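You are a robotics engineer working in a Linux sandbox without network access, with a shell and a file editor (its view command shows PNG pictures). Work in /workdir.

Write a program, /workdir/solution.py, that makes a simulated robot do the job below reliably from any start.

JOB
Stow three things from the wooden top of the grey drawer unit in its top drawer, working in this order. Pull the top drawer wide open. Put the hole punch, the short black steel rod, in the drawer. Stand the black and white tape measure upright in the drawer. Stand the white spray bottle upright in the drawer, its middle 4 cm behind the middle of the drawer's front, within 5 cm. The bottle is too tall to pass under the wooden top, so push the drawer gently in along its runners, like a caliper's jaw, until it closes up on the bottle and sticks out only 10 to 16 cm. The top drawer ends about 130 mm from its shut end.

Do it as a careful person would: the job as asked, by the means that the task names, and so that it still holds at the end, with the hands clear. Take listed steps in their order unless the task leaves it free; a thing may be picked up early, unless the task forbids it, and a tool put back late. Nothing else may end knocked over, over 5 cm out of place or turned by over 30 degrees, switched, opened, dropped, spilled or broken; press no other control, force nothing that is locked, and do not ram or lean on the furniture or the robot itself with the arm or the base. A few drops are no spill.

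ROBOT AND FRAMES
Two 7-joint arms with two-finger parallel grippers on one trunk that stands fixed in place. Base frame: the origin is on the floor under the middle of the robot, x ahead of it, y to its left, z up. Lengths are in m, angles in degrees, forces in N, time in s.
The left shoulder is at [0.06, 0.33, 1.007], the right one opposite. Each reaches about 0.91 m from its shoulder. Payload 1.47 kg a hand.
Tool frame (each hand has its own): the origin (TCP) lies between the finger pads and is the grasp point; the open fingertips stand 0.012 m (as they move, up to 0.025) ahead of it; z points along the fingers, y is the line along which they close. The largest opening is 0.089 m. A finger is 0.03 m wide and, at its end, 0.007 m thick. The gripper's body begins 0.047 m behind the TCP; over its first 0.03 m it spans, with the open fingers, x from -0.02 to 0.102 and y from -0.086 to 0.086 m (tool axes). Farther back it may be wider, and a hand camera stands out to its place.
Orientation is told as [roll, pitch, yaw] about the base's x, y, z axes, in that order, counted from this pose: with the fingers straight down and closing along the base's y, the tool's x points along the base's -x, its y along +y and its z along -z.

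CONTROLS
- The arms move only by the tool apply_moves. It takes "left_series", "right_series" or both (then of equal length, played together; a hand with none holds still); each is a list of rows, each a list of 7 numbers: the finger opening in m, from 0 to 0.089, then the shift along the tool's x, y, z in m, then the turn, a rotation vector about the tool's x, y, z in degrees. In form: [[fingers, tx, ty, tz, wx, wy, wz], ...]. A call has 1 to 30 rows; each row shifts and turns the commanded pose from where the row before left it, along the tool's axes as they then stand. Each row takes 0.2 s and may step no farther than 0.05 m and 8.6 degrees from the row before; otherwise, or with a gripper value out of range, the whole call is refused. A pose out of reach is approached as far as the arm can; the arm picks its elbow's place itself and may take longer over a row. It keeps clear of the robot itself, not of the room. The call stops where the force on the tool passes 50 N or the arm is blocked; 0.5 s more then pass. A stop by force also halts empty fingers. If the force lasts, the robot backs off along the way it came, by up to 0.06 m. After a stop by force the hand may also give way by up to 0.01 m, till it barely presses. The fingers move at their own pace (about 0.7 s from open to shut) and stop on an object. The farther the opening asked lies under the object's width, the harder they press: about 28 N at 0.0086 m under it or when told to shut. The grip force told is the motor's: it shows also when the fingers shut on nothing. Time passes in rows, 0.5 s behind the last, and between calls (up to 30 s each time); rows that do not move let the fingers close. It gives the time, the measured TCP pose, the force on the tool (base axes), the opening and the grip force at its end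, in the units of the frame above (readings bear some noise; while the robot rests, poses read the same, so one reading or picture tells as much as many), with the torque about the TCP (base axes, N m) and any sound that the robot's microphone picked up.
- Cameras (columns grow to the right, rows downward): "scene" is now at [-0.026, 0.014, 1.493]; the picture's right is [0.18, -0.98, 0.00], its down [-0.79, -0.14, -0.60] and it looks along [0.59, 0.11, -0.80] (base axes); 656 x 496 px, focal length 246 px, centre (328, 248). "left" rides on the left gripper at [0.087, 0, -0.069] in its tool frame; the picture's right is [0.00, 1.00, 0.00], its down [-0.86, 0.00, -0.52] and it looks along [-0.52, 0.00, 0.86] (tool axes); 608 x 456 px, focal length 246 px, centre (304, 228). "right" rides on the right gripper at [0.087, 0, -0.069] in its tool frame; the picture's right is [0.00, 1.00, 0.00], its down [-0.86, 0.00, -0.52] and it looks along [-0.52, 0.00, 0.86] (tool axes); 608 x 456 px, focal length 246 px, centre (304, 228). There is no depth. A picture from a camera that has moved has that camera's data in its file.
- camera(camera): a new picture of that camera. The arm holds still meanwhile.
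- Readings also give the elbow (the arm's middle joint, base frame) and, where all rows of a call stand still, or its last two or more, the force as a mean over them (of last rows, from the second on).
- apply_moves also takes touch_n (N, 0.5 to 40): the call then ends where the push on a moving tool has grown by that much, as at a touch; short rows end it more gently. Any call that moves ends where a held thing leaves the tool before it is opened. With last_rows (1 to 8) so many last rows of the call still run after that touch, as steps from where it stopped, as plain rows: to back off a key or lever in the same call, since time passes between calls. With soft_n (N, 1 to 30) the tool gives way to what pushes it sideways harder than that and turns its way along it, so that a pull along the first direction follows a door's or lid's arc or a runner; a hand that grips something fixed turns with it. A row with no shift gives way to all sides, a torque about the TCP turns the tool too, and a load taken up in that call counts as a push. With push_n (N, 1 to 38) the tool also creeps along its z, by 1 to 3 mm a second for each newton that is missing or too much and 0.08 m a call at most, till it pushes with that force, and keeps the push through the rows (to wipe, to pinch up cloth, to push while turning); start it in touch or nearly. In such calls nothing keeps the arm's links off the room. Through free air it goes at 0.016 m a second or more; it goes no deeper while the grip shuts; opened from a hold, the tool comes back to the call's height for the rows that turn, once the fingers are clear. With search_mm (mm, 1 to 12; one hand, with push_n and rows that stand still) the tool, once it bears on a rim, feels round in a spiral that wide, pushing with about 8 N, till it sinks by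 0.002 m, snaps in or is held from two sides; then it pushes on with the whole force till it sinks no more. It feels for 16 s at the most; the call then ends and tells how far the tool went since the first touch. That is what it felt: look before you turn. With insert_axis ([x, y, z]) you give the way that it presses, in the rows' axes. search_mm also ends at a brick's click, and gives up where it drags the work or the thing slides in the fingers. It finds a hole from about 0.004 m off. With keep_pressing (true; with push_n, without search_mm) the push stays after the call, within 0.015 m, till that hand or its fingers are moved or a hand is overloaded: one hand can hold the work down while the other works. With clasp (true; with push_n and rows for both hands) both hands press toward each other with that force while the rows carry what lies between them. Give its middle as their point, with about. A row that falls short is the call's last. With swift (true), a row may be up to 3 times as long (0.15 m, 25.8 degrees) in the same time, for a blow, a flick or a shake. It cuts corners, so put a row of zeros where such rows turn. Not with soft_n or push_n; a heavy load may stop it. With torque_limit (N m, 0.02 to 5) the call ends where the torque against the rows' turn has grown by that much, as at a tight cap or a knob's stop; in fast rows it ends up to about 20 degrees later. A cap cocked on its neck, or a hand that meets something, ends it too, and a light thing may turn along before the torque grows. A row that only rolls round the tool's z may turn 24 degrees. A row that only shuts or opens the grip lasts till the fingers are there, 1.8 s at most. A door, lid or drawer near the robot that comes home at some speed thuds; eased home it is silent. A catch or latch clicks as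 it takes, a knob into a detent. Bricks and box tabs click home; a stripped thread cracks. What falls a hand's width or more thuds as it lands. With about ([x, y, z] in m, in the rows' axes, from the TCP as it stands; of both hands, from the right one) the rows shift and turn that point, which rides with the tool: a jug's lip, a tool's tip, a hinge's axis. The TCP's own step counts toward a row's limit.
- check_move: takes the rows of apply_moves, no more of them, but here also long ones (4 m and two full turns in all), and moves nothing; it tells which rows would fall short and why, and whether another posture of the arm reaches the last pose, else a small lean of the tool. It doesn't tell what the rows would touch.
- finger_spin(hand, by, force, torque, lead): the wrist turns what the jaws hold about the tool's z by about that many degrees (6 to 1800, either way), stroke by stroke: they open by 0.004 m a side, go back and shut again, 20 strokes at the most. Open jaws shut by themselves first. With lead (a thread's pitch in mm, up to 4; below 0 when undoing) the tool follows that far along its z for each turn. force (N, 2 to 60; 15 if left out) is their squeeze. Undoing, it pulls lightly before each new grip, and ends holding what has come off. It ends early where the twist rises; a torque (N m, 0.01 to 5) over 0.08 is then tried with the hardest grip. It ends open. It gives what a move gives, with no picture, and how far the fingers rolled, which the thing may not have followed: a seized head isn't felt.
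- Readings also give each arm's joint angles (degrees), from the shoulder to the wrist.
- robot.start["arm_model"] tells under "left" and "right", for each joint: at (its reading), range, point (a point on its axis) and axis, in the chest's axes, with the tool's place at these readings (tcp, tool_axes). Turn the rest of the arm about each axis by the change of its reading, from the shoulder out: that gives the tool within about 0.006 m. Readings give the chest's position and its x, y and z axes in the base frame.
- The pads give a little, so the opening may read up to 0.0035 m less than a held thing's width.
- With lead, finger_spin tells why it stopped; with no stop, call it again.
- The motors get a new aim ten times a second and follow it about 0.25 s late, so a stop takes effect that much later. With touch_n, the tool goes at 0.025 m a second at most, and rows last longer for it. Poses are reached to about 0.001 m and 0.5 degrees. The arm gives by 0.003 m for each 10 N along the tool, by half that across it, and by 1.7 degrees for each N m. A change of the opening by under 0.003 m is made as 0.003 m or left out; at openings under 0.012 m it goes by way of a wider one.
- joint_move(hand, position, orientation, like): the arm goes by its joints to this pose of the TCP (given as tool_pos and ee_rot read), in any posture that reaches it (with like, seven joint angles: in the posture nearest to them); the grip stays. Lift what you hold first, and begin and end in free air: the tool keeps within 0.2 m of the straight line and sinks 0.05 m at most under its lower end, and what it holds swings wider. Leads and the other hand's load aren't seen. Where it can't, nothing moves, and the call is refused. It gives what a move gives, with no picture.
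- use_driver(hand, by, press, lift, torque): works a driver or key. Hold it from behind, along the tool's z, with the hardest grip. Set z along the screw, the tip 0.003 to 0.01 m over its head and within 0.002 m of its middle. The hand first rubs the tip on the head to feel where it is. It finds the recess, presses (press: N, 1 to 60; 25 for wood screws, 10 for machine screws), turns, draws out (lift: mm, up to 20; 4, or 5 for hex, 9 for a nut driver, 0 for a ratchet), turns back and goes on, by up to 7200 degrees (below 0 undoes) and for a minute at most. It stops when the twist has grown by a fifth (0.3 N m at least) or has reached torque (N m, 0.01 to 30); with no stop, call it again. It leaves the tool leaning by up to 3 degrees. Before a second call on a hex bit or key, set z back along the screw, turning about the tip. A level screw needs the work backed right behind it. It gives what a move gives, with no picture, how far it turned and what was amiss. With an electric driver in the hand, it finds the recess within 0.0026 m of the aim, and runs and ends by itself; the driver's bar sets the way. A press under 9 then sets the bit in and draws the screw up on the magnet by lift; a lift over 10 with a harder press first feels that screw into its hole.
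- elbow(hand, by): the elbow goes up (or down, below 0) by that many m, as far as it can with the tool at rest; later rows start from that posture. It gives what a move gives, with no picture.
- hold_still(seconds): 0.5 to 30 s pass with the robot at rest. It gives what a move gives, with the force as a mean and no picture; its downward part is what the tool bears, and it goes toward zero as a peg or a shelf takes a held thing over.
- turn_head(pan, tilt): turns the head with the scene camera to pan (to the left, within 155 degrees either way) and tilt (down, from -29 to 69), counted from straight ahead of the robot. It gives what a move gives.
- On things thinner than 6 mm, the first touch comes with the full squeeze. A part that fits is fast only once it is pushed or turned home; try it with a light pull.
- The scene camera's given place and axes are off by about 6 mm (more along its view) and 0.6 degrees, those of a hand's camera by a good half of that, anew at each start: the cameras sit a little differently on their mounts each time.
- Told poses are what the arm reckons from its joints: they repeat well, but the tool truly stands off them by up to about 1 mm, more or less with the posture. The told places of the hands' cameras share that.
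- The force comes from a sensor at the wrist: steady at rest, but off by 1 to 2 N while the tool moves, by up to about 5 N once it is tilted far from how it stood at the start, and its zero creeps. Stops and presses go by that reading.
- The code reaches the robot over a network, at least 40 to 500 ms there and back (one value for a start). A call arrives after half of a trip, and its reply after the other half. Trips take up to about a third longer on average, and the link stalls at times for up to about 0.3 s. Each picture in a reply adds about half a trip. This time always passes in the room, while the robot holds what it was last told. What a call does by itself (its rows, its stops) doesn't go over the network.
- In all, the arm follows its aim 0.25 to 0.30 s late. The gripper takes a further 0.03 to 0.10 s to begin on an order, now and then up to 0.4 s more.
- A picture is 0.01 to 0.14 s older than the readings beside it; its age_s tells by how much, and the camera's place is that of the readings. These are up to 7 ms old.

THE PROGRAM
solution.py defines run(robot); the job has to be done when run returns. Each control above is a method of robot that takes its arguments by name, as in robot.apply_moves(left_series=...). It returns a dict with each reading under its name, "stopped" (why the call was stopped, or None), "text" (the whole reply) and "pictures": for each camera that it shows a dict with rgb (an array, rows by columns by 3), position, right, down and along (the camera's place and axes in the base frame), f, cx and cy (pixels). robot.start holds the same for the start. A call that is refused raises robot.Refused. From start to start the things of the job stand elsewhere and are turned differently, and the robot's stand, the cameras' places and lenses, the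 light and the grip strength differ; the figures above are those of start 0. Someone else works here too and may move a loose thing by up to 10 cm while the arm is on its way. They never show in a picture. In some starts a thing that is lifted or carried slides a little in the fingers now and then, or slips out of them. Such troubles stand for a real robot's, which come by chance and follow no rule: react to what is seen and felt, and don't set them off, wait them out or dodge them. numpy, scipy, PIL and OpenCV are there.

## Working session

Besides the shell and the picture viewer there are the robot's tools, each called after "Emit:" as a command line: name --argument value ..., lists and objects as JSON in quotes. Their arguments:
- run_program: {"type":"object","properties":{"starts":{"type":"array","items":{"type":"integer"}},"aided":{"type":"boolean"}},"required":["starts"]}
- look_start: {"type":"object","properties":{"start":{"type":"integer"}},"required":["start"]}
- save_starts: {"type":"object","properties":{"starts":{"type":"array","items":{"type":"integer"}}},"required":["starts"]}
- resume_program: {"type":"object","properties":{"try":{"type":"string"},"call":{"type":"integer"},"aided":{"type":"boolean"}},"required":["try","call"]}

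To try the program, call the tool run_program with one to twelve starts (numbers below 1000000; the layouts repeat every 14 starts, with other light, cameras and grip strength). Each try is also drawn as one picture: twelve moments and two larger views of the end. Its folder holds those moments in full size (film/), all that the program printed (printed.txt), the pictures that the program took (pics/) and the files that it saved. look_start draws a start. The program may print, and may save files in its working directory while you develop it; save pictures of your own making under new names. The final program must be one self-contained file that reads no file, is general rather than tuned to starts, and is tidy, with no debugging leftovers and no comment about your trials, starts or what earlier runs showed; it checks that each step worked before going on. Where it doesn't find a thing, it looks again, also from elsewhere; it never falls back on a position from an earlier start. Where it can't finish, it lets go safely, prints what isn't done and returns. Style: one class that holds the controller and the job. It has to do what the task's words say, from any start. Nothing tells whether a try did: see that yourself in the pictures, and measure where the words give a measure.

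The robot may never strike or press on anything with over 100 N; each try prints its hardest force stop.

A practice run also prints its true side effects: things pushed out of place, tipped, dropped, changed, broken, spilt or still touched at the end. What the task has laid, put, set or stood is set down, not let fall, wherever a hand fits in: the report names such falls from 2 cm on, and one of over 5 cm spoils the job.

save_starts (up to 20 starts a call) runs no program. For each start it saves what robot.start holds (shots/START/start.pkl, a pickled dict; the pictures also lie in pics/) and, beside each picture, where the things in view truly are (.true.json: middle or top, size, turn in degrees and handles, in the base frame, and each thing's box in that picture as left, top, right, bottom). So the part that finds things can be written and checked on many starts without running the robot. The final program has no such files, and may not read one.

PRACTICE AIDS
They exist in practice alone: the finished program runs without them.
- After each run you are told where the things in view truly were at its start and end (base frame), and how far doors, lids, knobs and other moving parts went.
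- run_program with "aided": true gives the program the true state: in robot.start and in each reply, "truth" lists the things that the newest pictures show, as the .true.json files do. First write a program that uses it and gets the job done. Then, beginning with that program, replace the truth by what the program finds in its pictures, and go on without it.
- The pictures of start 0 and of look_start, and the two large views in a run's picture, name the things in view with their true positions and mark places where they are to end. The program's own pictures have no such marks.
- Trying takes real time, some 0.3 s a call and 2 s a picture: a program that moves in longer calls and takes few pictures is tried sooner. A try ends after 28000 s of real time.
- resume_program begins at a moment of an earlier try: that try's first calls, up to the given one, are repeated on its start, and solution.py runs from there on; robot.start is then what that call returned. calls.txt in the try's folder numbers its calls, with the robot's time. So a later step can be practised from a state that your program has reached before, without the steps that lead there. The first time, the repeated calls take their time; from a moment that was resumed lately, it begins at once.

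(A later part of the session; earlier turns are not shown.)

View /workdir/runs/027_start32/film.png

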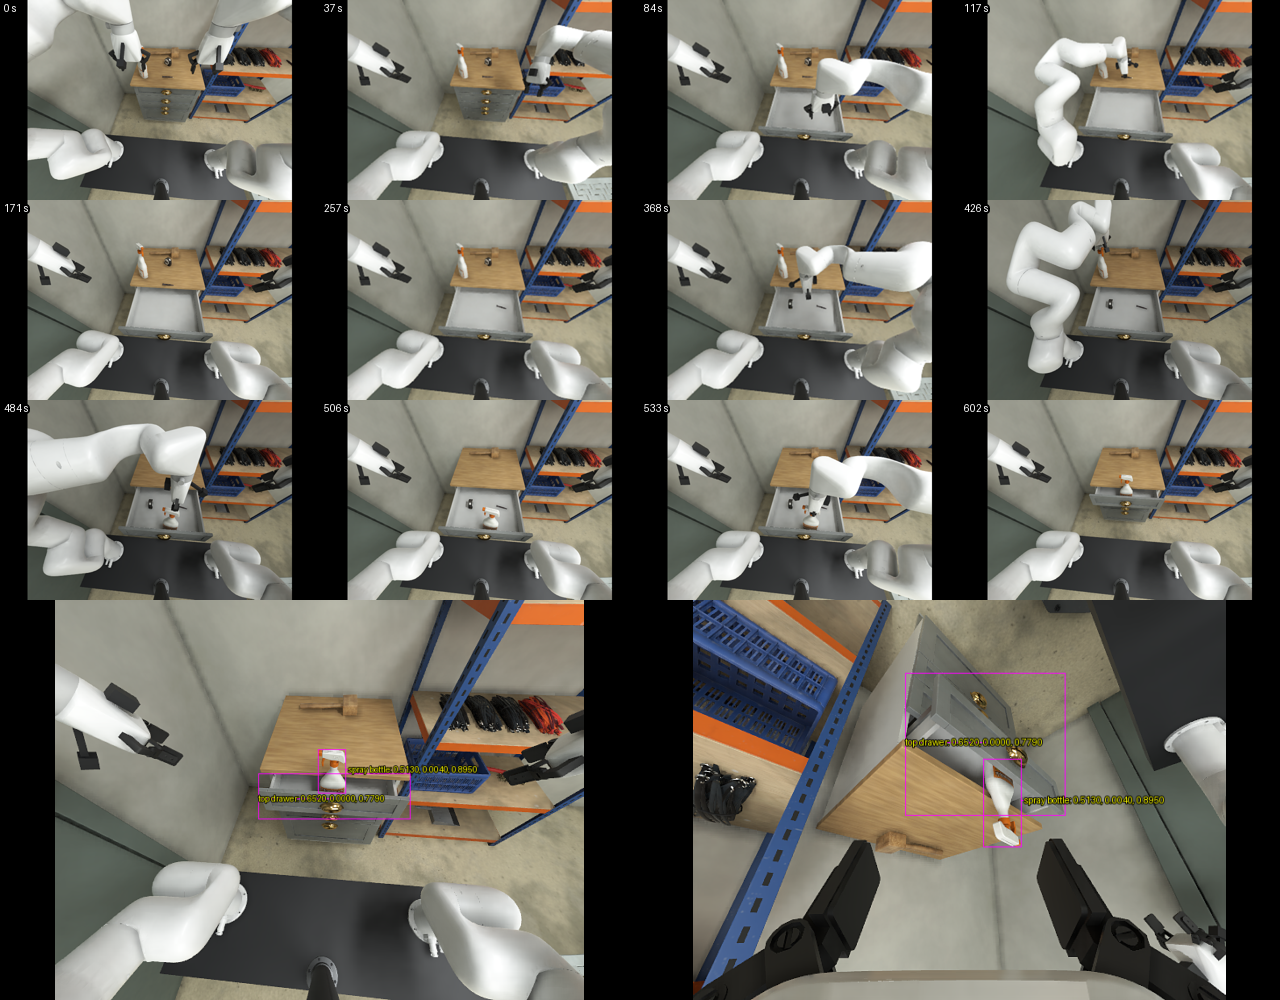

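```bash
cd /workdir/dev; grep -v CHECK ../runs/027_start32/log.txt | awk '/INSPECT 14 /,/SURVEY 17/' | cut -c1-220; echo; grep -v CHECK ../runs/027_start32/log.txt | awk '/INSPECT 20 /,/SURVEY 23/' | cut -c1-220; echo;  grep -v CHECK ../runs/027_start32/log.txt | awk '/INSPECT 26 /,/SURVEY 29/' | cut -c1-220; echo; grep -v CHECK ../runs/027_start32/log.txt | awk '/INSPECT 38 /,/STUDY 42/' | cut -c1-220; echo; grep -v CHECK ../runs/027_start32/log.txt | awk '/INSPECT 58 /,/SURVEY 64/' | cut -c1-220
```

```text
INSPECT 14 hole @[0.105, 0.001, 0.0] e[-3, 2, 0] 2° tilt88 up1.0 sc 10.2 ag 0.83 mv 0 before [-3, 2, 0] 2° tilt88 up1.0
  113.7 l n2  [0.105, 0.0014, 0.0274] F [0.6, -0.3, 0.3] M [0.02, 0.12, -0.03] w 0.0108 q [30, 39, -5, 70, 13, 66, -66] st 0.0 
  115.3 l n4  [0.1047, 0.002, 0.0527] F [0.3, 0.1, -0.8] M [-0.01, 0.04, -0.02] w 0.0108 q [30, 38, -5, 67, 12, 69, -65] st 0.0 
  116.9 l n18  [0.0712, 0.0213, 0.0517] F [0.4, -0.2, -0.1] M [0.02, 0.06, -0.02] w 0.0 q [30, 29, -5, 82, 12, 64, -66] st 0.0 stopped in row 3 (left hand): the held thing left the tool
Trouble: the left hand did not arrive: stopped in row 3 (left hand): the held thing left the tool.
  118.2 l n2  [0.071, 0.0213, 0.0513] F [0.5, 0.2, -0.4] M [-0.03, 0.08, -0.03] w 0.018 q [30, 29, -5, 82, 12, 64, -66] st 0.0 
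  120.4 l n7  [0.0706, 0.0317, 0.1502] F [0.3, 0.4, -0.2] M [-0.07, 0.05, -0.02] w 0.018 q [28, 27, -5, 68, 11, 79, -64] st 0.0 
  124.0 l n12  [-0.0325, 0.0292, 0.2026] F [0.5, 0.2, -0.1] M [-0.05, 0.07, -0.01] w 0.0876 q [43, 16, -12, 74, 4, 91, 18] st 0.0 
  127.2 l n12  [-0.1362, 0.1461, 0.2536] F [0.6, 0.3, -0.3] M [-0.05, 0.09, -0.03] w 0.0876 q [42, -15, -19, 102, 10, 92, 84] st 0.0 
  131.1 l n12  [-0.2392, 0.3834, 0.3047] F [0.3, 0.0, -0.3] M [-0.01, 0.03, -0.03] w 0.0876 q [8, -54, -20, 123, 4, 91, 129] st 0.0 
SURVEY 17 open 0.3948/0.3939 hole @[0.102, 0.01, 0.0] e[-1, 3, 0] -5° tilt88 up1.0 | tape @[0.301, 0.006, 0.0] e[3, 1, 0] -3° tilt1 up1.0 | spray@[0.123, 0.214, 0.0] e[0, -1, 0] 3° tilt0 up1.0 ['spra 457', 'tape 93', 'ho

INSPECT 20 hole @[0.103, 0.01, 0.0] e[0, 3, 0] -3° tilt88 up1.0 sc 8.7 ag 0.76 mv 0 before [0, 3, 0] -5° tilt88 up1.0
  154.7 r n2  [0.1027, 0.0093, 0.0274] F [-0.1, 0.2, 0.1] M [-0.04, 0.03, 0.0] w 0.0112 q [33, 39, -9, 71, 15, 65, -61] st 0.0 
  156.2 r n4  [0.1025, 0.0094, 0.0527] F [0.3, 0.0, -0.8] M [0.01, 0.05, 0.01] w 0.0112 q [33, 38, -8, 68, 14, 68, -60] st 0.0 
  158.4 r n15  [-0.0009, 0.008, 0.0526] F [0.3, 0.0, -0.1] M [-0.01, 0.06, 0.03] w 0.0 q [40, 17, -8, 99, 11, 55, -50] st 0.0 stopped in row 6 (right hand): the held thing left the tool
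Trouble: the right hand did not arrive: stopped in row 6 (right hand): the held thing left the tool.
  159.8 r n2  [-0.0006, 0.0082, 0.0528] F [0.2, 0.0, -0.2] M [0.01, 0.03, 0.01] w 0.018 q [40, 17, -8, 99, 11, 55, -50] st 0.0 
  162.1 r n8  [-0.0031, -0.0028, 0.1514] F [0.1, 0.0, -0.2] M [0.01, 0.02, 0.01] w 0.018 q [39, 13, -8, 89, 9, 70, -48] st 0.0 
  165.7 r n12  [-0.1083, -0.1687, 0.22] F [0.3, -0.1, 0.0] M [0.02, 0.06, 0.0] w 0.0876 q [35, -9, -13, 101, 2, 93, 39] st 0.0 
  168.9 r n12  [-0.2133, -0.3348, 0.2884] F [0.1, 0.1, -0.5] M [0.01, 0.01, 0.01] w 0.0876 q [9, -43, -17, 119, 10, 95, 108] st 0.0 
  170.2 r n3  [-0.24, -0.3765, 0.306] F [-0.2, 0.0, -0.2] M [0.0, -0.02, 0.02] w 0.0876 q [-1, -52, -17, 123, 10, 92, 123] st 0.0 
SURVEY 23 open 0.3948/0.3939 hole @[0.011, -0.007, 0.0] e[-2, 1, 0] -0° tilt89 up1.0 | tape @[0.301, 0.006, 0.0] e[3, 1, 0] -3° tilt1 up1.0 | spray@[0.123, 0.215, 0.0] e[0, 0, 0] 3° tilt0 up1.0 ['spra 465', 'tape 96', 'h

INSPECT 26 hole @[0.012, -0.006, 0.0] e[-1, 2, 0] -0° tilt89 up1.0 sc 9.3 ag 0.85 mv 1 before [-1, 3, 0] -0° tilt89 up1.0
  194.3 r n2  [0.0118, -0.0053, 0.0253] F [0.4, 0.0, 0.3] M [-0.02, 0.04, 0.0] w 0.0117 q [39, 25, -7, 91, 3, 63, -56] st 0.0 
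  195.9 r n4  [0.0119, -0.0057, 0.0502] F [0.2, 0.1, -0.8] M [-0.01, 0.03, 0.02] w 0.0117 q [39, 23, -7, 89, 3, 67, -56] st 0.0 
  198.8 r n9  [-0.1095, -0.1298, 0.0524] F [0.2, 0.2, -0.8] M [-0.04, 0.04, 0.01] w 0.0112 q [37, -7, -9, 128, -1, 59, -60] st 0.0 
  200.7 r n6  [-0.1088, -0.1287, -0.0525] F [0.0, 0.2, -1.0] M [-0.04, 0.01, 0.01] w 0.0112 q [36, 2, -8, 136, 0, 41, -61] st 0.0 
  202.8 r n15 {'touch_n': 2.5} [-0.1097, -0.1284, -0.0888] F [0.1, 0.0, -0.2] M [0.0, 0.03, 0.01] w 0.0 q [36, 7, -8, 138, 1, 35, -62] st 0.0 stopped in row 8 (right hand): the held thing left the tool
Trouble: the hole punch slipped from the jaws.
  204.2 r n2  [-0.1095, -0.1284, -0.089] F [0.2, 0.1, 0.0] M [-0.01, 0.03, 0.0] w 0.018 q [36, 7, -8, 138, 1, 35, -62] st 0.0 
  206.3 r n7  [-0.1096, -0.128, 0.011] F [0.1, 0.0, -0.2] M [0.01, 0.02, 0.01] w 0.018 q [36, -4, -7, 132, 0, 52, -60] st 0.0 
  209.8 r n12  [-0.1531, -0.2113, 0.1094] F [0.4, 0.0, -0.1] M [0.01, 0.06, -0.01] w 0.0876 q [24, -17, -5, 126, 0, 79, 5] st 0.0 
  213.0 r n12  [-0.1961, -0.2944, 0.2071] F [0.3, -0.2, -0.3] M [0.04, 0.06, 0.02] w 0.0876 q [8, -29, -11, 122, 10, 96, 59] st 0.0 
  216.1 r n12  [-0.2393, -0.3779, 0.3047] F [0.3, 0.1, -0.1] M [-0.01, 0.04, 0.03] w 0.0876 q [-18, -48, -10, 122, 18, 95, 113] st 0.0 
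  JM right 217.3 [-2.3, -51.9, -16.7, 123.3, 11.0, 92.7, 122.5] None
SURVEY 29 open 0.3948/0.3939 hole @[-0.099, -0.122, -0.135] e[2, 5, 0] -3° tilt88 up1.0 | tape @[0.299, 0.006, 0.0] e[1, 1, 0] -3° tilt1 up1.0 | spray@[0.123, 0.215, 0.0] e[0, 0, 0] 3° tilt0 up1.0 ['spra 462', 'tape 98',

INSPECT 38 tape @[0.297, 0.004, 0.0] e[-1, -1, 0] -0° tilt1 up1.0 sc 28.3 ag 0.92 mv 0 before [-1, -1, 0] -2° tilt1 up1.0
  279.5 r n2  [0.2969, 0.0045, 0.0344] F [0.3, 0.4, 0.0] M [-0.01, -0.05, 0.02] w 0.0319 q [6, 60, 27, 58, 3, 20, -36] st 0.6 
  281.0 r n4  [0.2969, 0.004, 0.0588] F [0.2, 0.1, -2.7] M [0.0, 0.03, 0.02] w 0.0319 q [6, 58, 27, 57, 3, 22, -34] st 0.7 
  285.9 r n18  [-0.1094, 0.1312, 0.06] F [0.1, 0.1, -2.7] M [0.01, 0.04, 0.0] w 0.0319 q [133, 52, -82, 120, 15, 25, 55] st 0.0 
  287.8 r n6  [-0.1092, 0.1312, -0.0442] F [0.3, 0.2, 0.2] M [0.02, 0.06, 0.01] w 0.0323 q [126, 59, -69, 121, 20, 15, 61] st 0.0 
  288.9 r n15 {'touch_n': 2.5} [-0.1092, 0.1312, -0.0446] F [-0.1, 0.1, -1.3] M [0.02, 0.03, 0.0] w 0.0319 q [126, 59, -69, 121, 20, 15, 61] st 0.0 stopped in row 2 (right hand): TOUCH
Trouble: the tape measure did not come to stand where it should.
  290.1 r n15 {'touch_n': 2.5} [-0.1087, 0.1312, -0.0445] F [0.3, -0.1, -2.2] M [0.01, 0.05, 0.02] w 0.0319 q [126, 59, -69, 121, 20, 15, 61] st 0.0 stopped in row 2 (right hand): TOUCH
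Trouble: the tape measure did not come to stand where it should.
  291.4 r n2  [-0.1096, 0.1311, -0.0445] F [0.2, 0.0, 0.2] M [0.01, 0.05, 0.02] w 0.0495 q [126, 59, -69, 121, 20, 15, 61] st 0.0 
  294.1 r n8  [-0.1553, 0.1316, 0.0347] F [0.2, 0.0, 0.1] M [0.02, 0.03, 0.02] w 0.0495 q [139, 47, -80, 125, 0, 24, 72] st 0.0 
  297.6 r n12  [-0.1942, -0.0941, 0.1543] F [0.4, -0.1, -0.2] M [0.0, 0.05, -0.01] w 0.0876 q [157, 38, -126, 122, 15, 81, 83] st 0.0 
  300.9 r n12  [-0.2326, -0.3202, 0.2759] F [-0.1, 0.3, -0.2] M [-0.02, 0.01, 0.0] w 0.0876 q [133, 49, -167, 122, 30, 106, 90] st 0.0 
  302.4 r n3  [-0.2425, -0.3775, 0.3054] F [0.3, -0.1, -0.2] M [0.02, 0.05, 0.04] w 0.0876 q [119, 48, -172, 120, 35, 109, 90] st 0.0 
  JM right 308.1 [-1.8, -51.9, -16.7, 123.4, 10.6, 92.6, 122.8] None
  315.8 l n12  [-0.2007, 0.2782, 0.2053] F [0.2, -0.2, 0.0] M [0.02, 0.03, -0.03] w 0.0876 q [51, -37, -41, 120, 3, 97, 72] st 0.0 
  318.9 l n12  [-0.1596, 0.1748, 0.1045] F [0.5, 0.1, 0.3] M [-0.04, 0.06, 0.02] w 0.0876 q [82, 4, -57, 108, 2, 99, -2] st 0.0 
  322.1 l n12  [-0.119, 0.0714, 0.0032] F [0.2, 0.0, 0.5] M [-0.02, 0.06, 0.01] w 0.0876 q [89, 15, -44, 115, -15, 68, -53] st 0.0 
  327.1 l n12  [-0.1604, 0.1745, 0.1032] F [0.0, 0.2, -0.1] M [-0.03, 0.02, 0.01] w 0.0876 q [82, 3, -57, 108, 2, 98, -1] st 0.0 
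  330.2 l n12  [-0.201, 0.2789, 0.2044] F [0.7, -0.2, -0.1] M [0.02, 0.12, -0.06] w 0.0876 q [51, -37, -41, 121, 3, 97, 73] st 0.0 
  333.4 l n12  [-0.2417, 0.3823, 0.3042] F [0.2, 0.2, -0.7] M [-0.03, 0.02, -0.01] w 0.0876 q [11, -56, -21, 124, 3, 91, 132] st 0.0 
STUDY 42 tape @[-0.106, 0.129, -0.135] e[-3, -2, -1] 1° tilt1 up1.0 y-0.0 True far: tape @[-0.103, 0.129, -0.135] e[0, -2, -1] 1° tilt1 up1.0 cpu 1.5

INSPECT 58 spray@[0.121, 0.216, 0.0] e[-2, 1, 0] 0° tilt0 up1.0 sc 693.0 ag 0.91 mv 0 before [-2, 1, 0] 0° tilt0 up1.0
  427.8 l n2  [0.1153, 0.2117, 0.2592] F [0.4, -1.1, 0.4] M [-0.08, -0.02, 0.01] w 0.024 q [71, 24, -67, 79, 0, 69, -132] st 0.0 
  429.3 l n4  [0.1157, 0.212, 0.2835] F [0.3, 0.2, -7.8] M [-0.03, 0.13, -0.01] w 0.024 q [67, 25, -65, 73, 1, 73, -134] st 0.0 
LOAD 61 spray@[0.119, 0.216, 0.024] e[-2, 0, -1] -0° tilt0 up1.0 seen tilt 0.5 sc 545.3 ag 0.91 mv 2 nominal [-1, 1, -1] -0° tilt0 up1.0
  438.4 l n30  [-0.1993, 0.1269, 0.2837] F [0.3, -0.3, -7.8] M [-0.14, -0.24, 0.0] w 0.024 q [95, 15, -76, 73, 13, 132, -5] st 0.4 
  444.3 l n21  [-0.0698, 0.0068, 0.2838] F [0.2, -0.1, -8.2] M [0.29, 0.03, -0.03] w 0.024 q [100, 39, -111, 88, 68, 105, 93] st 0.0 
  446.2 l n6  [-0.07, 0.0069, 0.1791] F [0.4, -0.6, -7.9] M [0.38, 0.08, -0.04] w 0.024 q [106, 46, -109, 105, 73, 96, 83] st 0.0 
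  448.5 l n14 {'touch_n': 2.5} [-0.0693, 0.007, 0.1517] F [0.3, -0.8, -6.0] M [0.26, 0.02, -0.02] w 0.024 q [106, 47, -107, 109, 74, 93, 81] st 0.0 stopped in row 8 (left hand): TOUCH
  453.1 l n17  [-0.2948, 0.0077, 0.1716] F [0.3, 0.0, 0.0] M [0.0, 0.06, -0.03] w 0.0 q [147, 73, -138, 137, 72, 105, 93] st 0.0 stopped in row 17 (left hand): the held thing left the tool
Trouble: the left hand did not arrive: stopped in row 17 (left hand): the held thing left the tool.
  454.4 l n2  [-0.2948, 0.0077, 0.1714] F [0.4, 0.1, 0.1] M [0.0, 0.07, -0.03] w 0.018 q [147, 73, -138, 137, 72, 105, 93] st 0.0 
  456.7 l n7  [-0.2951, 0.0376, 0.2633] F [0.5, -0.2, -0.3] M [0.0, 0.08, -0.06] w 0.018 q [144, 64, -148, 124, 63, 113, 95] st 0.0 
  460.9 l n12  [-0.2587, 0.2663, 0.291] F [0.2, -0.2, -0.3] M [0.0, 0.04, -0.02] w 0.0876 q [133, 54, -169, 124, 39, 113, 86] st 0.0 
  462.9 l n6  [-0.2401, 0.382, 0.3052] F [0.2, -0.4, -0.1] M [0.05, 0.04, 0.0] w 0.0876 q [119, 47, -172, 120, 35, 109, 90] st 0.0 
  JM left 467.9 [-2.7, -52.2, -16.3, 123.6, 11.1, 92.5, 122.3] None
SURVEY 64 open 0.3948/0.3939 hole @[-0.109, -0.13, -0.135] e[2, 6, 0] -3° tilt88 up1.0 | tape @[-0.11, 0.127, -0.135] e[-2, -3, -1] -2° tilt1 up1.0 | spray@[-0.299, -0.041, -0.135] e[0, -4, 0] 2° tilt0 up1.0 ['spra 127',
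```

```bash
cd /workdir/dev; grep -v CHECK ../runs/027_start26/log.txt | grep -E "SURVEY|STUDY|PLAN|Trouble|MOVED|INSPECT|heard" | cut -c1-260
```

```text
SURVEY 8 open 0.0000/0.0 hole @[0.108, 0.003, 0.0] e[-3, 9, -4] 2° tilt88 up1.0 | tape @[0.03, -0.035, 0.0] e[-1, 3, -3] 4° tilt1 up1.0 | spray@[0.125, 0.148, 0.0] e[2, 0, -4] -4° tilt0 up1.0 ['spra 557', 'tape 109', 'hole 16'] cpu 2.3
SURVEY 11 open 0.3441/0.3433 hole @[0.108, 0.003, 0.0] e[-1, 9, 0] 2° tilt88 up1.0 | tape @[0.03, -0.035, 0.0] e[1, 3, 1] 4° tilt1 up1.0 | spray@[0.124, 0.148, 0.0] e[3, 0, 0] -4° tilt0 up1.0 ['spra 568', 'tape 99', 'hole 16'] cpu 2.6
PLAN hole punch None cpu 1.7
PLAN hole punch left z [0.01, -0.34, -0.94] x [0.02, -0.94, 0.34] [0.0, 0.0, 0.006] 0.012 skew 0 cpu 0.5
PLAN spray bottle right z [0.06, 0.76, -0.64] x [-0.05, -0.64, -0.77] [-0.011, 0.0, 0.257] 0.027 skew 0 cpu 1.2
INSPECT 14 spray@[0.121, 0.148, 0.0] e[0, 0, 0] -4° tilt0 up1.0 sc 650.0 ag 0.87 mv 3 before [3, 0, 0] -4° tilt0 up1.0
INSPECT 17 spray@[0.12, 0.148, 0.0] e[-1, 0, 0] -4° tilt0 up1.0 sc 658.1 ag 0.87 mv 1 before [0, 0, 0] -4° tilt0 up1.0
INSPECT 20 spray@[0.12, 0.147, 0.0] e[-1, -1, 0] -4° tilt0 up1.0 sc 697.7 ag 0.83 mv 1 before [-1, 0, 0] -4° tilt0 up1.0
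SURVEY 26 open 0.3441/0.3433 hole @[0.107, 0.002, 0.0] e[-2, 8, 0] 2° tilt88 up1.0 | tape @[0.029, -0.035, 0.0] e[0, 3, 1] 2° tilt1 up1.0 | spray@[0.071, 0.221, 0.0] e[-2, -2, 0] -0° tilt0 up1.0 ['spra 520', 'tape 95', 'hole 17'] cpu 2.8
PLAN hole punch right z [0.0, 0.0, -1.0] x [0.32, 0.95, 0.0] [0.0, 0.0, 0.006] 0.012 skew -20 cpu 0.9
INSPECT 27 hole @[0.11, 0.0, 0.0] e[1, 6, 0] 2° tilt88 up1.0 sc 10.3 ag 0.90 mv 4 before [-2, 8, 0] 2° tilt88 up1.0
INSPECT 28 hole @[0.11, -0.002, 0.0] e[1, 4, 0] 3° tilt88 up1.0 sc 10.1 ag 0.90 mv 2 before [1, 6, 0] 2° tilt88 up1.0
INSPECT 29 hole @[0.11, -0.003, 0.0] e[1, 3, 0] 3° tilt88 up1.0 sc 9.4 ag 0.87 mv 1 before [1, 4, 0] 3° tilt88 up1.0
MOVED 145.2 hole punch (0.598, -0.053, 0.901, 180.0, 88) -> (0.599, -0.053, 0.901, 158.0, 88)
SURVEY 32 open 0.3441/0.3433 hole @[-0.109, 0.131, -0.135] e[-3, 2, 0] 3° tilt88 up1.0 | tape @[0.03, -0.034, 0.0] e[1, 4, 1] 0° tilt1 up1.0 | spray@[0.071, 0.221, 0.0] e[-2, -2, 0] -0° tilt0 up1.0 ['spra 522', 'tape 105', 'hole 32'] cpu 2.7
PLAN tape measure left z [0.0, 0.0, -1.0] x [-0.99, -0.11, 0.0] [0.0, 0.0, 0.035] 0.032 skew 0 cpu 1.1
INSPECT 33 tape @[0.027, -0.034, 0.0] e[-2, 4, 1] -1° tilt1 up1.0 sc 24.5 ag 0.84 mv 3 before [1, 4, 1] 0° tilt1 up1.0
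INSPECT 34 tape @[0.028, -0.032, 0.0] e[-1, 6, 1] 0° tilt1 up1.0 sc 27.4 ag 0.88 mv 2 before [-2, 4, 1] -1° tilt1 up1.0
INSPECT 35 tape @[0.03, -0.032, 0.0] e[1, 6, 1] 0° tilt1 up1.0 sc 33.4 ag 0.91 mv 2 before [-1, 6, 1] 0° tilt1 up1.0
MOVED 196.7 tape measure (0.518, -0.085, 0.928, 6.0, 1) -> (0.518, -0.079, 0.928, 6.0, 0)
  200.9 l n9  [-0.1102, -0.1299, 0.0595] F [0.2, 0.0, -0.1] M [0.01, 0.01, -0.03] w 0.0003 q [58, 26, 0, 84, 0, 69, -122] st 0.0 stopped in row 9 (left hand): the held thing left the tool heard: thud
Trouble: the left hand did not arrive: stopped in row 9 (left hand): the held thing left the tool.
STUDY 39 tape @[-0.08, -0.144, -0.135] e[1, 4, 0] 1° tilt1 up1.0 y0.0 True far: tape @[-0.083, -0.147, -0.135] e[-2, 1, 0] 2° tilt1 up1.0 cpu 1.6
SURVEY 39 open 0.3441/0.3433 hole @[-0.109, 0.131, -0.135] e[-3, 2, 0] 3° tilt88 up1.0 | tape @[-0.08, -0.144, -0.135] e[1, 4, 0] 1° tilt1 up1.0 | spray@[0.071, 0.221, 0.0] e[-2, -2, 0] -0° tilt0 up1.0 ['spra 522', 'tape 60', 'hole 26'] cpu 4.4
PLAN tape measure left z [0.0, 0.0, -1.0] x [-0.93, -0.36, 0.0] [0.0, 0.0, 0.035] 0.032 skew 0 cpu 0.7
INSPECT 40 tape @[-0.082, -0.148, -0.135] e[-1, -1, 0] -0° tilt1 up1.0 sc 13.6 ag 0.74 mv 4 before [1, 4, 0] 1° tilt1 up1.0
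INSPECT 41 tape @[-0.082, -0.148, -0.135] e[-1, -1, 0] -2° tilt1 up1.0 sc 15.0 ag 0.73 mv 0 before [-1, -1, 0] -0° tilt1 up1.0
INSPECT 42 tape @[-0.082, -0.148, -0.135] e[-1, -1, 0] -2° tilt1 up1.0 sc 17.7 ag 0.76 mv 0 before [-1, -1, 0] -2° tilt1 up1.0
STUDY 46 tape @[-0.107, -0.126, -0.135] e[2, 4, 0] 2° tilt1 up1.0 y0.0 True far: tape @[-0.11, -0.13, -0.135] e[-1, 0, 0] 0° tilt1 up1.0 cpu 1.6
SURVEY 46 open 0.3441/0.3433 hole @[-0.109, 0.131, -0.135] e[-3, 2, 0] 3° tilt88 up1.0 | tape @[-0.107, -0.126, -0.135] e[2, 4, 0] 2° tilt1 up1.0 | spray@[0.071, 0.221, 0.0] e[-2, -2, 0] -0° tilt0 up1.0 ['spra 519', 'tape 63', 'hole 31'] cpu 4.3
PLAN spray bottle left z [0.0, -0.5, -0.87] x [-0.0, -0.87, 0.5] [0.007, -0.0, 0.259] 0.027 skew 0 cpu 0.6
INSPECT 49 spray@[0.071, 0.222, 0.0] e[-2, -1, 0] 1° tilt0 up1.0 sc 449.2 ag 0.84 mv 1 before [-2, -2, 0] -0° tilt0 up1.0
INSPECT 52 spray@[0.071, 0.222, 0.0] e[-2, -1, 0] 1° tilt0 up1.0 sc 485.5 ag 0.84 mv 0 before [-2, -1, 0] 1° tilt0 up1.0
INSPECT 55 spray@[0.071, 0.222, 0.0] e[-2, -1, 0] 1° tilt0 up1.0 sc 490.0 ag 0.83 mv 0 before [-2, -1, 0] 1° tilt0 up1.0
SURVEY 61 open 0.3441/0.3433 hole @[-0.109, 0.131, -0.135] e[-3, 2, 0] 3° tilt88 up1.0 | tape @[-0.107, -0.126, -0.135] e[2, 4, 0] 2° tilt1 up1.0 | spray@[-0.245, 0.001, -0.135] e[0, -1, 0] -0° tilt0 up1.0 ['spra 131', 'tape 69', 'hole 31'] cpu 2.6
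SURVEY 64 open 0.1246/0.1236 hole @[0.111, 0.131, -0.135] e[-3, 2, 0] 3° tilt88 up1.0 | tape @[0.113, -0.126, -0.135] e[2, 4, 0] 2° tilt1 up1.0 | spray@[-0.025, 0.001, -0.135] e[1, -1, 0] -0° tilt0 up1.0 ['spra 265'] cpu 1.6
```

```bash
cd /workdir/dev; python mkres.py 021_start8 24 PUNCH; tail -16 ../solution.py | cut -c1-200
```

```text
def run(robot):
    try: Logged(robot).work()
    except Exception: print(traceback.format_exc()[-900:])
    finally: pickle.dump(LOG,open('log.pkl','wb'))

class Resumed(Logged):
    def shoulder(self,hand): return self.from_base(np.add({'left': [0.06, 0.33, 0.0], 'right': [0.06, -0.33, 0.0]}[hand],[0.0, 0.0, 1.007]))
    def find_unit(self):
        self.lasttruth={}; self.unit=np.array([[1.0, 0.0, 0.0, 0.5388165942028438], [0.0, 1.0, 0.0, -0.10250000000000009], [0.0, 0.0, 1.0, 0.8938], [0.0, 0.0, 0.0, 1.0]]); self.opening=0.3940165942028
        self.call('hold_still',seconds=0.5); self.set_down={PUNCH} or set()
        for h in HANDS:
            if not self.parked(h): self.set_jaws(h,OPEN); self.glide(h,[shift(z=0.05)@self.tool(h)])
def run(robot):
    try: Resumed(robot).work()
    except Exception: print(traceback.format_exc()[-900:])
    finally: pickle.dump(LOG,open('log.pkl','wb'))
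```

Emit:
resume_program --try "021_start8" --call 86 --aided true

```text
start 8: the program ran to its end; ended at 646 s after 267 calls; force stops 0; side effects: none; picture: runs/028_start8/film.png
truly, at the start (base frame, m): top drawer middle [0.775, -0.1, 0.779], slid to 0.0 (shut 0.0, open 0.475); hole punch middle [0.648, -0.103, 0.901], turned 180.0 degrees; tape measure middle [0.68, -0.246, 0.928], turned 107.0 degrees; spray bottle middle [0.737, -0.039, 1.03], turned 97.0 degrees; spray bottle trigger middle [0.741, -0.075, 1.12], turned to -0.0 degrees (shut 0.0, open 20.0)
truly, at the end (base frame, m): top drawer middle [0.651, -0.1, 0.779], slid to 0.1243 (shut 0.0, open 0.475); tape measure middle [0.618, -0.231, 0.794], turned -30.0 degrees; spray bottle middle [0.513, -0.107, 0.895], turned -90.0 degrees; spray bottle trigger middle [0.512, -0.07, 0.986], turned to -0.0 degrees (shut 0.0, open 20.0)
truly, parts that move: top drawer slides from 0 (shut) to 475 (open) mm: 0 at the start, 0 to 393.8 on the way, 124.3 at the end; spray bottle trigger turns from 0 (shut) to 20 (open) degrees: -0 at the start, -0 to -0 on the way, -0 at the end; second drawer slides from 0 (shut) to 475 (open) mm: 0 at the start, 0 to 0 on the way, 0 at the end; third drawer slides from 0 (shut) to 475 (open) mm: 0 at the start, 0 to 0 on the way, 0 at the end
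Trouble: there is no clear way for the tape measure.
The job is done.
```

```bash
cd /workdir/dev; grep -v CHECK ../runs/028_start8/log.txt | grep -E "SURVEY|STUDY|PLAN|Trouble|MOVED|INSPECT|heard|TOUCH" | cut -c1-240
```

```text
STUDY 3 tape seen tilt 90L true tilt90 z0.776 centre e[0, -2, -1] y1.0 True far: tape seen tilt 90L true tilt90 z0.776 centre e[0, -3, -1] cpu 0.7
SURVEY 3 open 0.3940/0.3938 hole @[-0.09, 0.132, -0.135] e[-1, 4, -1] 2° tilt88 up1.0 | tape seen tilt 90L true tilt90 z0.776 centre e[0, -2, -1] | spray@[0.198, 0.063, 0.0] e[0, -4, -1] -3° tilt0 up1.0 ['spra 496', 'tape 66', 'hole 26'] cp
PLAN tape measure None cpu 0.1
PLAN tape measure None cpu 0.1
PLAN tape measure None cpu 0.1
  219.3 l n5 {'touch_n': 6} [-0.0053, -0.1357, -0.0761] F [-0.9, -0.2, 0.9] M [-0.03, -0.02, 0.0] w 0.0 q [47, 54, 20, 78, -95, 59, 121] st 0.0 stopped in row 5 (left hand): TOUCH
MOVED 222.3 tape measure (0.549, -0.236, 0.776, 155.0, 90) -> (0.51, -0.205, 0.776, 155.0, 90)
MOVED 223.8 tape measure (0.51, -0.205, 0.776, 155.0, 90) -> (0.495, -0.193, 0.776, 154.0, 90)
STUDY 7 tape seen tilt 90L true tilt90 z0.776 centre e[3, -2, -1] y-1.0 True far: tape seen tilt 90L true tilt90 z0.776 centre e[0, -1, -1] cpu 1.4
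SURVEY 7 open 0.3940/0.3938 hole @[-0.09, 0.132, -0.135] e[-1, 4, -1] 2° tilt88 up1.0 | tape seen tilt 90L true tilt90 z0.776 centre e[3, -2, -1] | spray@[0.198, 0.062, 0.0] e[0, -5, -1] -3° tilt0 up1.0 ['spra 504', 'tape 83', 'hole 27'] cp
PLAN tape measure left z [0.58, -0.28, -0.77] x [-0.69, 0.33, -0.64] [0.0, 0.0, 0.034] 0.067 skew 0 cpu 0.4
INSPECT 8 tape seen tilt 90L true tilt90 z0.776 centre e[1, -1, -1] sc 33.7 ag 0.64 mv 3 before [3, -2, -1]
INSPECT 9 tape seen tilt 90L true tilt90 z0.776 centre e[0, -1, -1] sc 41.7 ag 0.72 mv 1 before [1, -1, -1]
INSPECT 10 tape seen tilt 90L true tilt90 z0.776 centre e[-4, -1, -1] sc 20.5 ag 0.52 mv 3 before [0, -1, -1]
  289.8 l n8 {'touch_n': 2.5} [-0.11, -0.0007, -0.1083] F [-1.3, 0.0, -2.6] M [0.0, -0.16, 0.0] w 0.0671 q [76, 29, -21, 118, -66, 25, -61] st 0.0 stopped in row 7 (left hand): TOUCH
STUDY 14 tape seen tilt 90L true tilt90 z0.776 centre e[1, 0, -1] y1.0 True far: tape seen tilt 90L true tilt90 z0.776 centre e[0, 0, -1] cpu 1.5
SURVEY 14 open 0.3940/0.3938 hole @[-0.09, 0.132, -0.135] e[-1, 4, -1] 2° tilt88 up1.0 | tape seen tilt 90L true tilt90 z0.776 centre e[1, 0, -1] | spray@[0.198, 0.062, 0.0] e[0, -5, -1] -2° tilt0 up1.0 ['spra 509', 'tape 86', 'hole 26'] cp
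PLAN tape measure left z [0.02, -0.77, -0.64] x [0.02, -0.64, 0.77] [0.0, 0.0, 0.03] 0.072 skew 0 cpu 0.9
INSPECT 15 tape seen tilt 90L true tilt90 z0.776 centre e[3, 0, -1] sc 29.5 ag 0.83 mv 1 before [1, 0, -1]
INSPECT 16 tape seen tilt 90L true tilt90 z0.776 centre e[3, 0, -1] sc 30.1 ag 0.82 mv 0 before [3, 0, -1]
INSPECT 17 tape seen tilt 90L true tilt90 z0.776 centre e[3, 0, -1] sc 26.6 ag 0.71 mv 0 before [3, 0, -1]
Trouble: there is no clear way for the tape measure.
  361.6 l n8 {'touch_n': 2.5} [-0.107, -0.0046, -0.1105] F [-0.6, 0.8, 0.4] M [-0.08, -0.06, 0.04] w 0.0727 q [162, -56, -116, 128, 23, -6, -93] st 0.6 stopped in row 7 (left hand): TOUCH
STUDY 21 tape seen tilt 90L true tilt90 z0.776 centre e[1, -1, -1] y1.0 True far: tape seen tilt 90L true tilt90 z0.776 centre e[-1, 0, -1] cpu 1.4
SURVEY 21 open 0.3940/0.3938 hole @[-0.09, 0.132, -0.135] e[-1, 4, -1] 2° tilt88 up1.0 | tape seen tilt 90L true tilt90 z0.776 centre e[1, -1, -1] | spray@[0.199, 0.062, 0.0] e[1, -5, -1] -2° tilt0 up1.0 ['spra 492', 'tape 84', 'hole 27'] c
PLAN tape measure left z [-0.0, 0.0, -1.0] x [-1.0, -0.03, -0.0] [0.0, 0.0, 0.034] 0.067 skew 0 cpu 0.8
INSPECT 22 tape seen tilt 90L true tilt90 z0.776 centre e[2, -1, -1] sc 29.7 ag 0.81 mv 1 before [1, -1, -1]
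INSPECT 23 tape seen tilt 90L true tilt90 z0.776 centre e[1, -1, -1] sc 31.1 ag 0.81 mv 1 before [2, -1, -1]
INSPECT 24 tape seen tilt 90L true tilt90 z0.776 centre e[2, -1, -1] sc 33.7 ag 0.79 mv 1 before [1, -1, -1]
  437.4 l n8 {'touch_n': 2.5} [-0.1608, 0.0002, -0.1136] F [-0.8, 0.3, -1.7] M [0.01, -0.14, -0.01] w 0.0671 q [83, 32, -31, 111, 24, 42, 37] st 0.0 stopped in row 7 (left hand): TOUCH
STUDY 28 tape seen tilt 90L true tilt90 z0.776 centre e[-1, -4, -1] y1.0 True far: tape seen tilt 90L true tilt90 z0.776 centre e[0, 0, -1] cpu 1.5
SURVEY 28 open 0.3940/0.3938 hole @[-0.09, 0.132, -0.135] e[-1, 4, -1] 2° tilt88 up1.0 | tape seen tilt 90L true tilt90 z0.776 centre e[-1, -4, -1] | spray@[0.198, 0.062, 0.0] e[0, -5, -1] -2° tilt0 up1.0 ['spra 503', 'tape 98', 'hole 27'] 
PLAN tape measure left z [0.01, 0.5, -0.87] x [-0.02, -0.87, -0.5] [0.0, 0.0, 0.03] 0.072 skew 0 cpu 1.0
INSPECT 29 tape seen tilt 90L true tilt90 z0.776 centre e[1, -4, -1] sc 23.7 ag 0.55 mv 1 before [-1, -4, -1]
INSPECT 30 tape seen tilt 90L true tilt90 z0.776 centre e[3, -1, -1] sc 20.1 ag 0.40 mv 3 before [1, -4, -1]
INSPECT 31 tape seen tilt 90L true tilt90 z0.776 centre e[4, -2, -1] sc 23.2 ag 0.56 mv 1 before [3, -1, -1]
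  506.5 l n8 {'touch_n': 2.5} [-0.1864, -0.1226, -0.1014] F [-0.2, 0.8, -2.0] M [-0.05, 0.0, 0.02] w 0.072 q [24, 45, 28, 102, 67, 41, -132] st 0.1 stopped in row 6 (left hand): TOUCH
STUDY 35 tape @[-0.194, -0.125, -0.135] e[-3, 4, -2] 2° tilt1 up1.0 y0.0 True far: tape @[-0.191, -0.13, -0.135] e[0, -1, -2] 0° tilt1 up1.0 cpu 1.4
SURVEY 35 open 0.3940/0.3938 hole @[-0.09, 0.132, -0.135] e[-1, 4, -1] 2° tilt88 up1.0 | tape @[-0.194, -0.125, -0.135] e[-3, 4, -2] 2° tilt1 up1.0 | spray@[0.198, 0.062, 0.0] e[0, -5, -1] -2° tilt0 up1.0 ['spra 503', 'tape 65', 'hole 27'] 
PLAN spray bottle right z [0.22, 0.84, -0.5] x [-0.13, -0.48, -0.87] [-0.012, 0.004, 0.255] 0.027 skew -20 cpu 0.7
INSPECT 38 spray@[0.198, 0.062, 0.0] e[0, -5, -1] -2° tilt0 up1.0 sc 600.7 ag 0.88 mv 0 before [0, -5, -1] -2° tilt0 up1.0
INSPECT 41 spray@[0.198, 0.062, 0.0] e[0, -5, -1] -2° tilt0 up1.0 sc 625.6 ag 0.88 mv 0 before [0, -5, -1] -2° tilt0 up1.0
INSPECT 44 spray@[0.198, 0.062, 0.0] e[0, -5, -1] 0° tilt0 up1.0 sc 661.6 ag 0.89 mv 0 before [0, -5, -1] -2° tilt0 up1.0
MOVED 559.8 spray bottle (0.737, -0.039, 1.03, 97.0, 0) -> (0.736, -0.036, 1.03, 76.0, 1)
  580.2 r n14 {'touch_n': 2.5} [-0.1403, 0.0133, 0.1213] F [1.0, -0.1, -7.0] M [0.22, 0.2, -0.09] w 0.0239 q [37, 26, 22, 87, -39, 122, -30] st 0.0 stopped in row 13 (right hand): TOUCH
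  585.3 r n7 {'touch_n': 2.5} [-0.2937, 0.0127, 0.1216] F [0.8, 0.1, -6.5] M [0.26, 0.19, -0.07] w 0.0239 q [43, 12, 28, 105, -22, 121, -16] st 0.0 stopped in row 6 (right hand): TOUCH
SURVEY 50 open 0.3940/0.3938 hole @[-0.09, 0.132, -0.135] e[-1, 4, -1] 2° tilt88 up1.0 | tape @[-0.194, -0.125, -0.135] e[-3, 4, -2] 2° tilt1 up1.0 | spray@[-0.293, -0.001, -0.135] e[0, 7, -1] 0° tilt0 up1.0 ['spra 117', 'tape 64', 'hole 26
SURVEY 53 open 0.1249/0.1243 hole @[0.179, 0.132, -0.135] e[-1, 4, -1] 2° tilt88 up1.0 | tape @[0.076, -0.125, -0.135] e[-4, 4, -2] 2° tilt1 up1.0 | spray@[-0.024, -0.001, -0.135] e[2, 7, -1] 0° tilt0 up1.0 ['spra 278'] cpu 1.6
```

```bash
cd /workdir/dev; grep -E "SURVEY|RAISE|Trouble|Not done" ../runs/021_start2/log.txt | cut -c1-250 | tail -12; sed -n 198,206p ../runs/021_start2/calls.txt | cut -c1-120
```

```text
SURVEY 79 open 0.3946/0.3949 hole @[-0.09, 0.13, -0.135] e[1, 4, 0] 3° tilt88 up1.0 | tape @[-0.097, -0.135, -0.135] e[9, 38, 0] -62° tilt1 up1.0 BAD | spray lean 90 tilt91 centre e[6, -9, 0] ['spra 45', 'tape 25', 'hole 18'] cpu 3.8
RAISE None lean 90.0
RAISE None lean 90.0
RAISE None lean 90.0
Trouble: no hand gets at the spray bottle.
SURVEY 82 open 0.3946/0.3949 hole @[-0.09, 0.13, -0.135] e[1, 4, 0] 3° tilt88 up1.0 | tape @[-0.097, -0.135, -0.135] e[9, 38, 0] -62° tilt1 up1.0 BAD | spray lean 90 tilt91 centre e[6, -9, 0] ['spra 44', 'tape 25', 'hole 19'] cpu 3.6
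RAISE None lean 90.0
RAISE None lean 90.0
RAISE None lean 90.0
Trouble: no hand gets at the spray bottle.
SURVEY 85 open 0.3946/0.3949 hole @[-0.09, 0.13, -0.135] e[1, 4, 0] 3° tilt88 up1.0 | tape @[-0.097, -0.135, -0.135] e[9, 38, 0] -62° tilt1 up1.0 BAD | spray lean 90 tilt91 centre e[6, -9, 0] ['spra 44', 'tape 25', 'hole 19'] cpu 3.8
Not done: stow the spray bottle; push the drawer up to the bottle.
198 349.6 s apply_moves
199 352.0 s apply_moves
200 353.4 s apply_moves
201 355.6 s apply_moves
202 355.9 s check_move
203 360.7 s apply_moves
204 360.8 s camera
205 361.0 s camera
206 361.2 s camera
```

```bash
cd /workdir/dev; python mkres.py 021_start2 -1 PUNCH,TAPE; tail -12 ../solution.py | cut -c1-200 | head -8
```

```text
class Resumed(Logged):
    def shoulder(self,hand): return self.from_base(np.add({'left': [0.06, 0.33, 0.0], 'right': [0.06, -0.33, 0.0]}[hand],[0.0, 0.0, 1.007]))
    def find_unit(self):
        self.lasttruth={}; self.unit=np.array([[1.0, 0.0, 0.0, 0.5398165942028438], [0.0, 1.0, 0.0, -0.002500000000000111], [0.0, 0.0, 1.0, 0.8952], [0.0, 0.0, 0.0, 1.0]]); self.opening=0.394616594202
        self.call('hold_still',seconds=0.5); self.set_down={PUNCH,TAPE} or set()
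        for h in HANDS:
            if not self.parked(h): self.set_jaws(h,OPEN); self.glide(h,[shift(z=0.05)@self.tool(h)])
```

Emit:
resume_program --try "021_start2" --call 203 --aided true

```text
start 2: the program ran to its end; ended at 591 s after 192 calls; force stops 0; side effects: none; picture: runs/029_start2/film.png
truly, at the start (base frame, m): top drawer middle [0.775, 0.0, 0.779], slid to 0.0 (shut 0.0, open 0.475); hole punch middle [0.648, -0.003, 0.901], turned 180.0 degrees; tape measure middle [0.792, -0.072, 0.928], turned 158.0 degrees; spray bottle middle [0.716, 0.136, 1.03], turned -93.0 degrees; spray bottle trigger middle [0.718, 0.173, 1.12], turned to -0.0 degrees (shut 0.0, open 20.0)
truly, at the end (base frame, m): top drawer middle [0.65, 0.0, 0.779], slid to 0.1247 (shut 0.0, open 0.475); spray bottle middle [0.513, -0.001, 0.895], turned 90.0 degrees
truly, parts that move: top drawer slides from 0 (shut) to 475 (open) mm: 0 at the start, 0 to 394.9 on the way, 124.7 at the end; spray bottle trigger turns from 0 (shut) to 20 (open) degrees: -0 at the start, -0 to -0 on the way, -0 at the end; second drawer slides from 0 (shut) to 475 (open) mm: 0 at the start, 0 to 0 on the way, 0 at the end; third drawer slides from 0 (shut) to 475 (open) mm: 0 at the start, 0 to 0 on the way, 0 at the end
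Trouble: the right hand did not arrive: stopped in row 20 (right hand): the held thing left the tool.
The job is done.
```

```bash
cd /workdir/dev; grep -v CHECK ../runs/029_start2/log.txt | grep -E "SURVEY|STUDY|PLAN|Trouble|MOVED|INSPECT|heard|TOUCH|RAISE|LOAD|left the tool" | cut -c1-260
```

```text
STUDY 3 tape @[-0.111, -0.175, -0.135] e[-5, -2, 0] -7° tilt1 up1.0 y0.0 True far: tape @[-0.11, -0.175, -0.135] e[-4, -2, 0] 10° tilt1 up1.0 cpu 1.2
SURVEY 3 open 0.3946/0.3949 hole @[-0.093, 0.126, -0.135] e[-2, 0, 0] 4° tilt88 up1.0 | tape @[-0.111, -0.175, -0.135] e[-5, -2, 0] -7° tilt1 up1.0 | spray lean 89 tilt91 centre e[1, -7, 2] ['spra 70', 'tape 28', 'hole 18'] cpu 3.2
RAISE ('right', [-0.34, -0.94, -0.0], array([-60.  ,   0.18,   0.08,   0.  ])) lean 89.25
INSPECT 6 spray lean 90 tilt91 centre e[3, -4, 0] sc 146.3 ag 0.78 mv 7 before [1, -7, 2]
INSPECT 9 spray lean 90 tilt91 centre e[3, -4, 0] sc 207.8 ag 0.83 mv 0 before [3, -4, 0]
INSPECT 12 spray lean 90 tilt91 centre e[3, -4, 0] sc 285.2 ag 0.86 mv 0 before [3, -4, 0]
  415.9 r n30  [-0.1073, -0.1272, 0.0289] F [0.2, -1.1, 0.1] M [0.08, 0.05, 0.12] w 0.0 q [66, -19, -24, 153, -87, 44, 102] st 1.4 stopped in row 20 (right hand): the held thing left the tool
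MOVED 415.9 tape measure (0.434, -0.176, 0.794, -148.0, 1) -> (0.442, -0.201, 0.794, -168.0, 1)
Trouble: the right hand did not arrive: stopped in row 20 (right hand): the held thing left the tool.
MOVED 417.1 spray bottle (0.382, -0.102, 0.789, 104.0, 91) -> (0.382, -0.108, 0.788, 104.0, 91)
STUDY 16 tape @[-0.099, -0.19, -0.135] e[-1, 8, 0] -3° tilt1 up1.0 y0.0 True far: tape @[-0.102, -0.207, -0.135] e[-4, -9, 0] 3° tilt1 up1.0 cpu 1.4
SURVEY 16 open 0.3946/0.3948 hole @[-0.093, 0.126, -0.135] e[-2, 0, 0] 4° tilt88 up1.0 | tape @[-0.099, -0.19, -0.135] e[-1, 8, 0] -3° tilt1 up1.0 | spray lean 90 tilt91 centre e[2, -9, 0] ['spra 78', 'tape 38', 'hole 19'] cpu 3.8
RAISE ('left', [0.0, -0.97, -0.26], array([30.  ,  0.18,  0.  ,  0.  ])) lean 90.0
INSPECT 19 spray lean 90 tilt91 centre e[3, -4, 0] sc 102.5 ag 0.84 mv 11 before [2, -9, 0]
INSPECT 22 spray lean 90 tilt91 centre e[6, -3, 0] sc 60.4 ag 0.87 mv 3 before [3, -4, 0]
INSPECT 25 spray lean 89 tilt91 centre e[7, -4, 2] sc 34.2 ag 0.86 mv 1 before [6, -3, 0]
LOAD 28 spray@[-0.133, -0.098, -0.115] e[7, 2, 5] -1° tilt2 up1.0 seen tilt 1.1 sc 123.0 ag 0.67 mv 6 nominal [2, -2, 7] -1° tilt2 up1.0
  482.6 l n8 {'touch_n': 2.5} [-0.1437, -0.1043, 0.0597] F [0.0, -1.0, -4.5] M [0.02, 0.02, 0.06] w 0.0312 q [97, 46, -31, 81, -43, 94, -56] st 0.0 stopped in row 5 (left hand): TOUCH
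MOVED 483.8 spray bottle (0.402, -0.105, 0.896, 135.0, 3) -> (0.396, -0.111, 0.895, 137.0, 0)
SURVEY 31 open 0.3946/0.3948 hole @[-0.093, 0.126, -0.135] e[-2, 0, 0] 4° tilt88 up1.0 | tape @[-0.099, -0.19, -0.135] e[-1, 8, 0] -3° tilt1 up1.0 | spray@[-0.141, -0.104, -0.135] e[6, 2, 0] 0° tilt0 up1.0 ['spra 127', 'tape 20', 'hole 17'] cpu 2.7
PLAN spray bottle left z [0.01, 0.0, -1.0] x [0.73, -0.68, 0.01] [0.0, 0.0, 0.255] 0.027 skew 0 cpu 1.3
INSPECT 34 spray@[-0.139, -0.107, -0.135] e[8, -1, 0] 0° tilt0 up1.0 sc 142.6 ag 0.76 mv 4 before [6, 2, 0] 0° tilt0 up1.0
INSPECT 37 spray@[-0.138, -0.107, -0.135] e[9, -1, 0] 0° tilt0 up1.0 sc 182.5 ag 0.81 mv 1 before [8, -1, 0] 0° tilt0 up1.0
INSPECT 40 spray@[-0.141, -0.105, -0.135] e[6, 1, 0] 0° tilt0 up1.0 sc 267.7 ag 0.86 mv 4 before [9, -1, 0] 0° tilt0 up1.0
LOAD 43 spray@[-0.135, -0.108, -0.108] e[8, -4, 2] 0° tilt0 up1.0 seen tilt 1.7 sc 227.9 ag 0.79 mv 4 nominal [6, -2, -1] 0° tilt0 up1.0
  532.6 l n9 {'touch_n': 2.5} [-0.2945, -0.0001, 0.12] F [-0.3, -0.8, -5.8] M [-0.1, -0.08, -0.03] w 0.024 q [51, -19, 8, 128, 2, 70, -31] st 0.0 stopped in row 8 (left hand): TOUCH
SURVEY 46 open 0.3946/0.3948 hole @[-0.093, 0.126, -0.135] e[-2, 0, 0] 4° tilt88 up1.0 | tape @[-0.099, -0.19, -0.135] e[-1, 8, 0] -3° tilt1 up1.0 | spray@[-0.294, -0.001, -0.135] e[2, -6, 0] 0° tilt0 up1.0 ['spra 111', 'tape 47', 'hole 20'] cpu 2.5
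SURVEY 49 open 0.1253/0.1247 hole @[0.177, 0.126, -0.135] e[-3, 0, 0] 4° tilt88 up1.0 | tape @[0.171, -0.19, -0.135] e[-1, 8, 0] -3° tilt1 up1.0 | spray@[-0.025, -0.001, -0.135] e[2, -6, 0] 0° tilt0 up1.0 ['spra 246'] cpu 1.6
```

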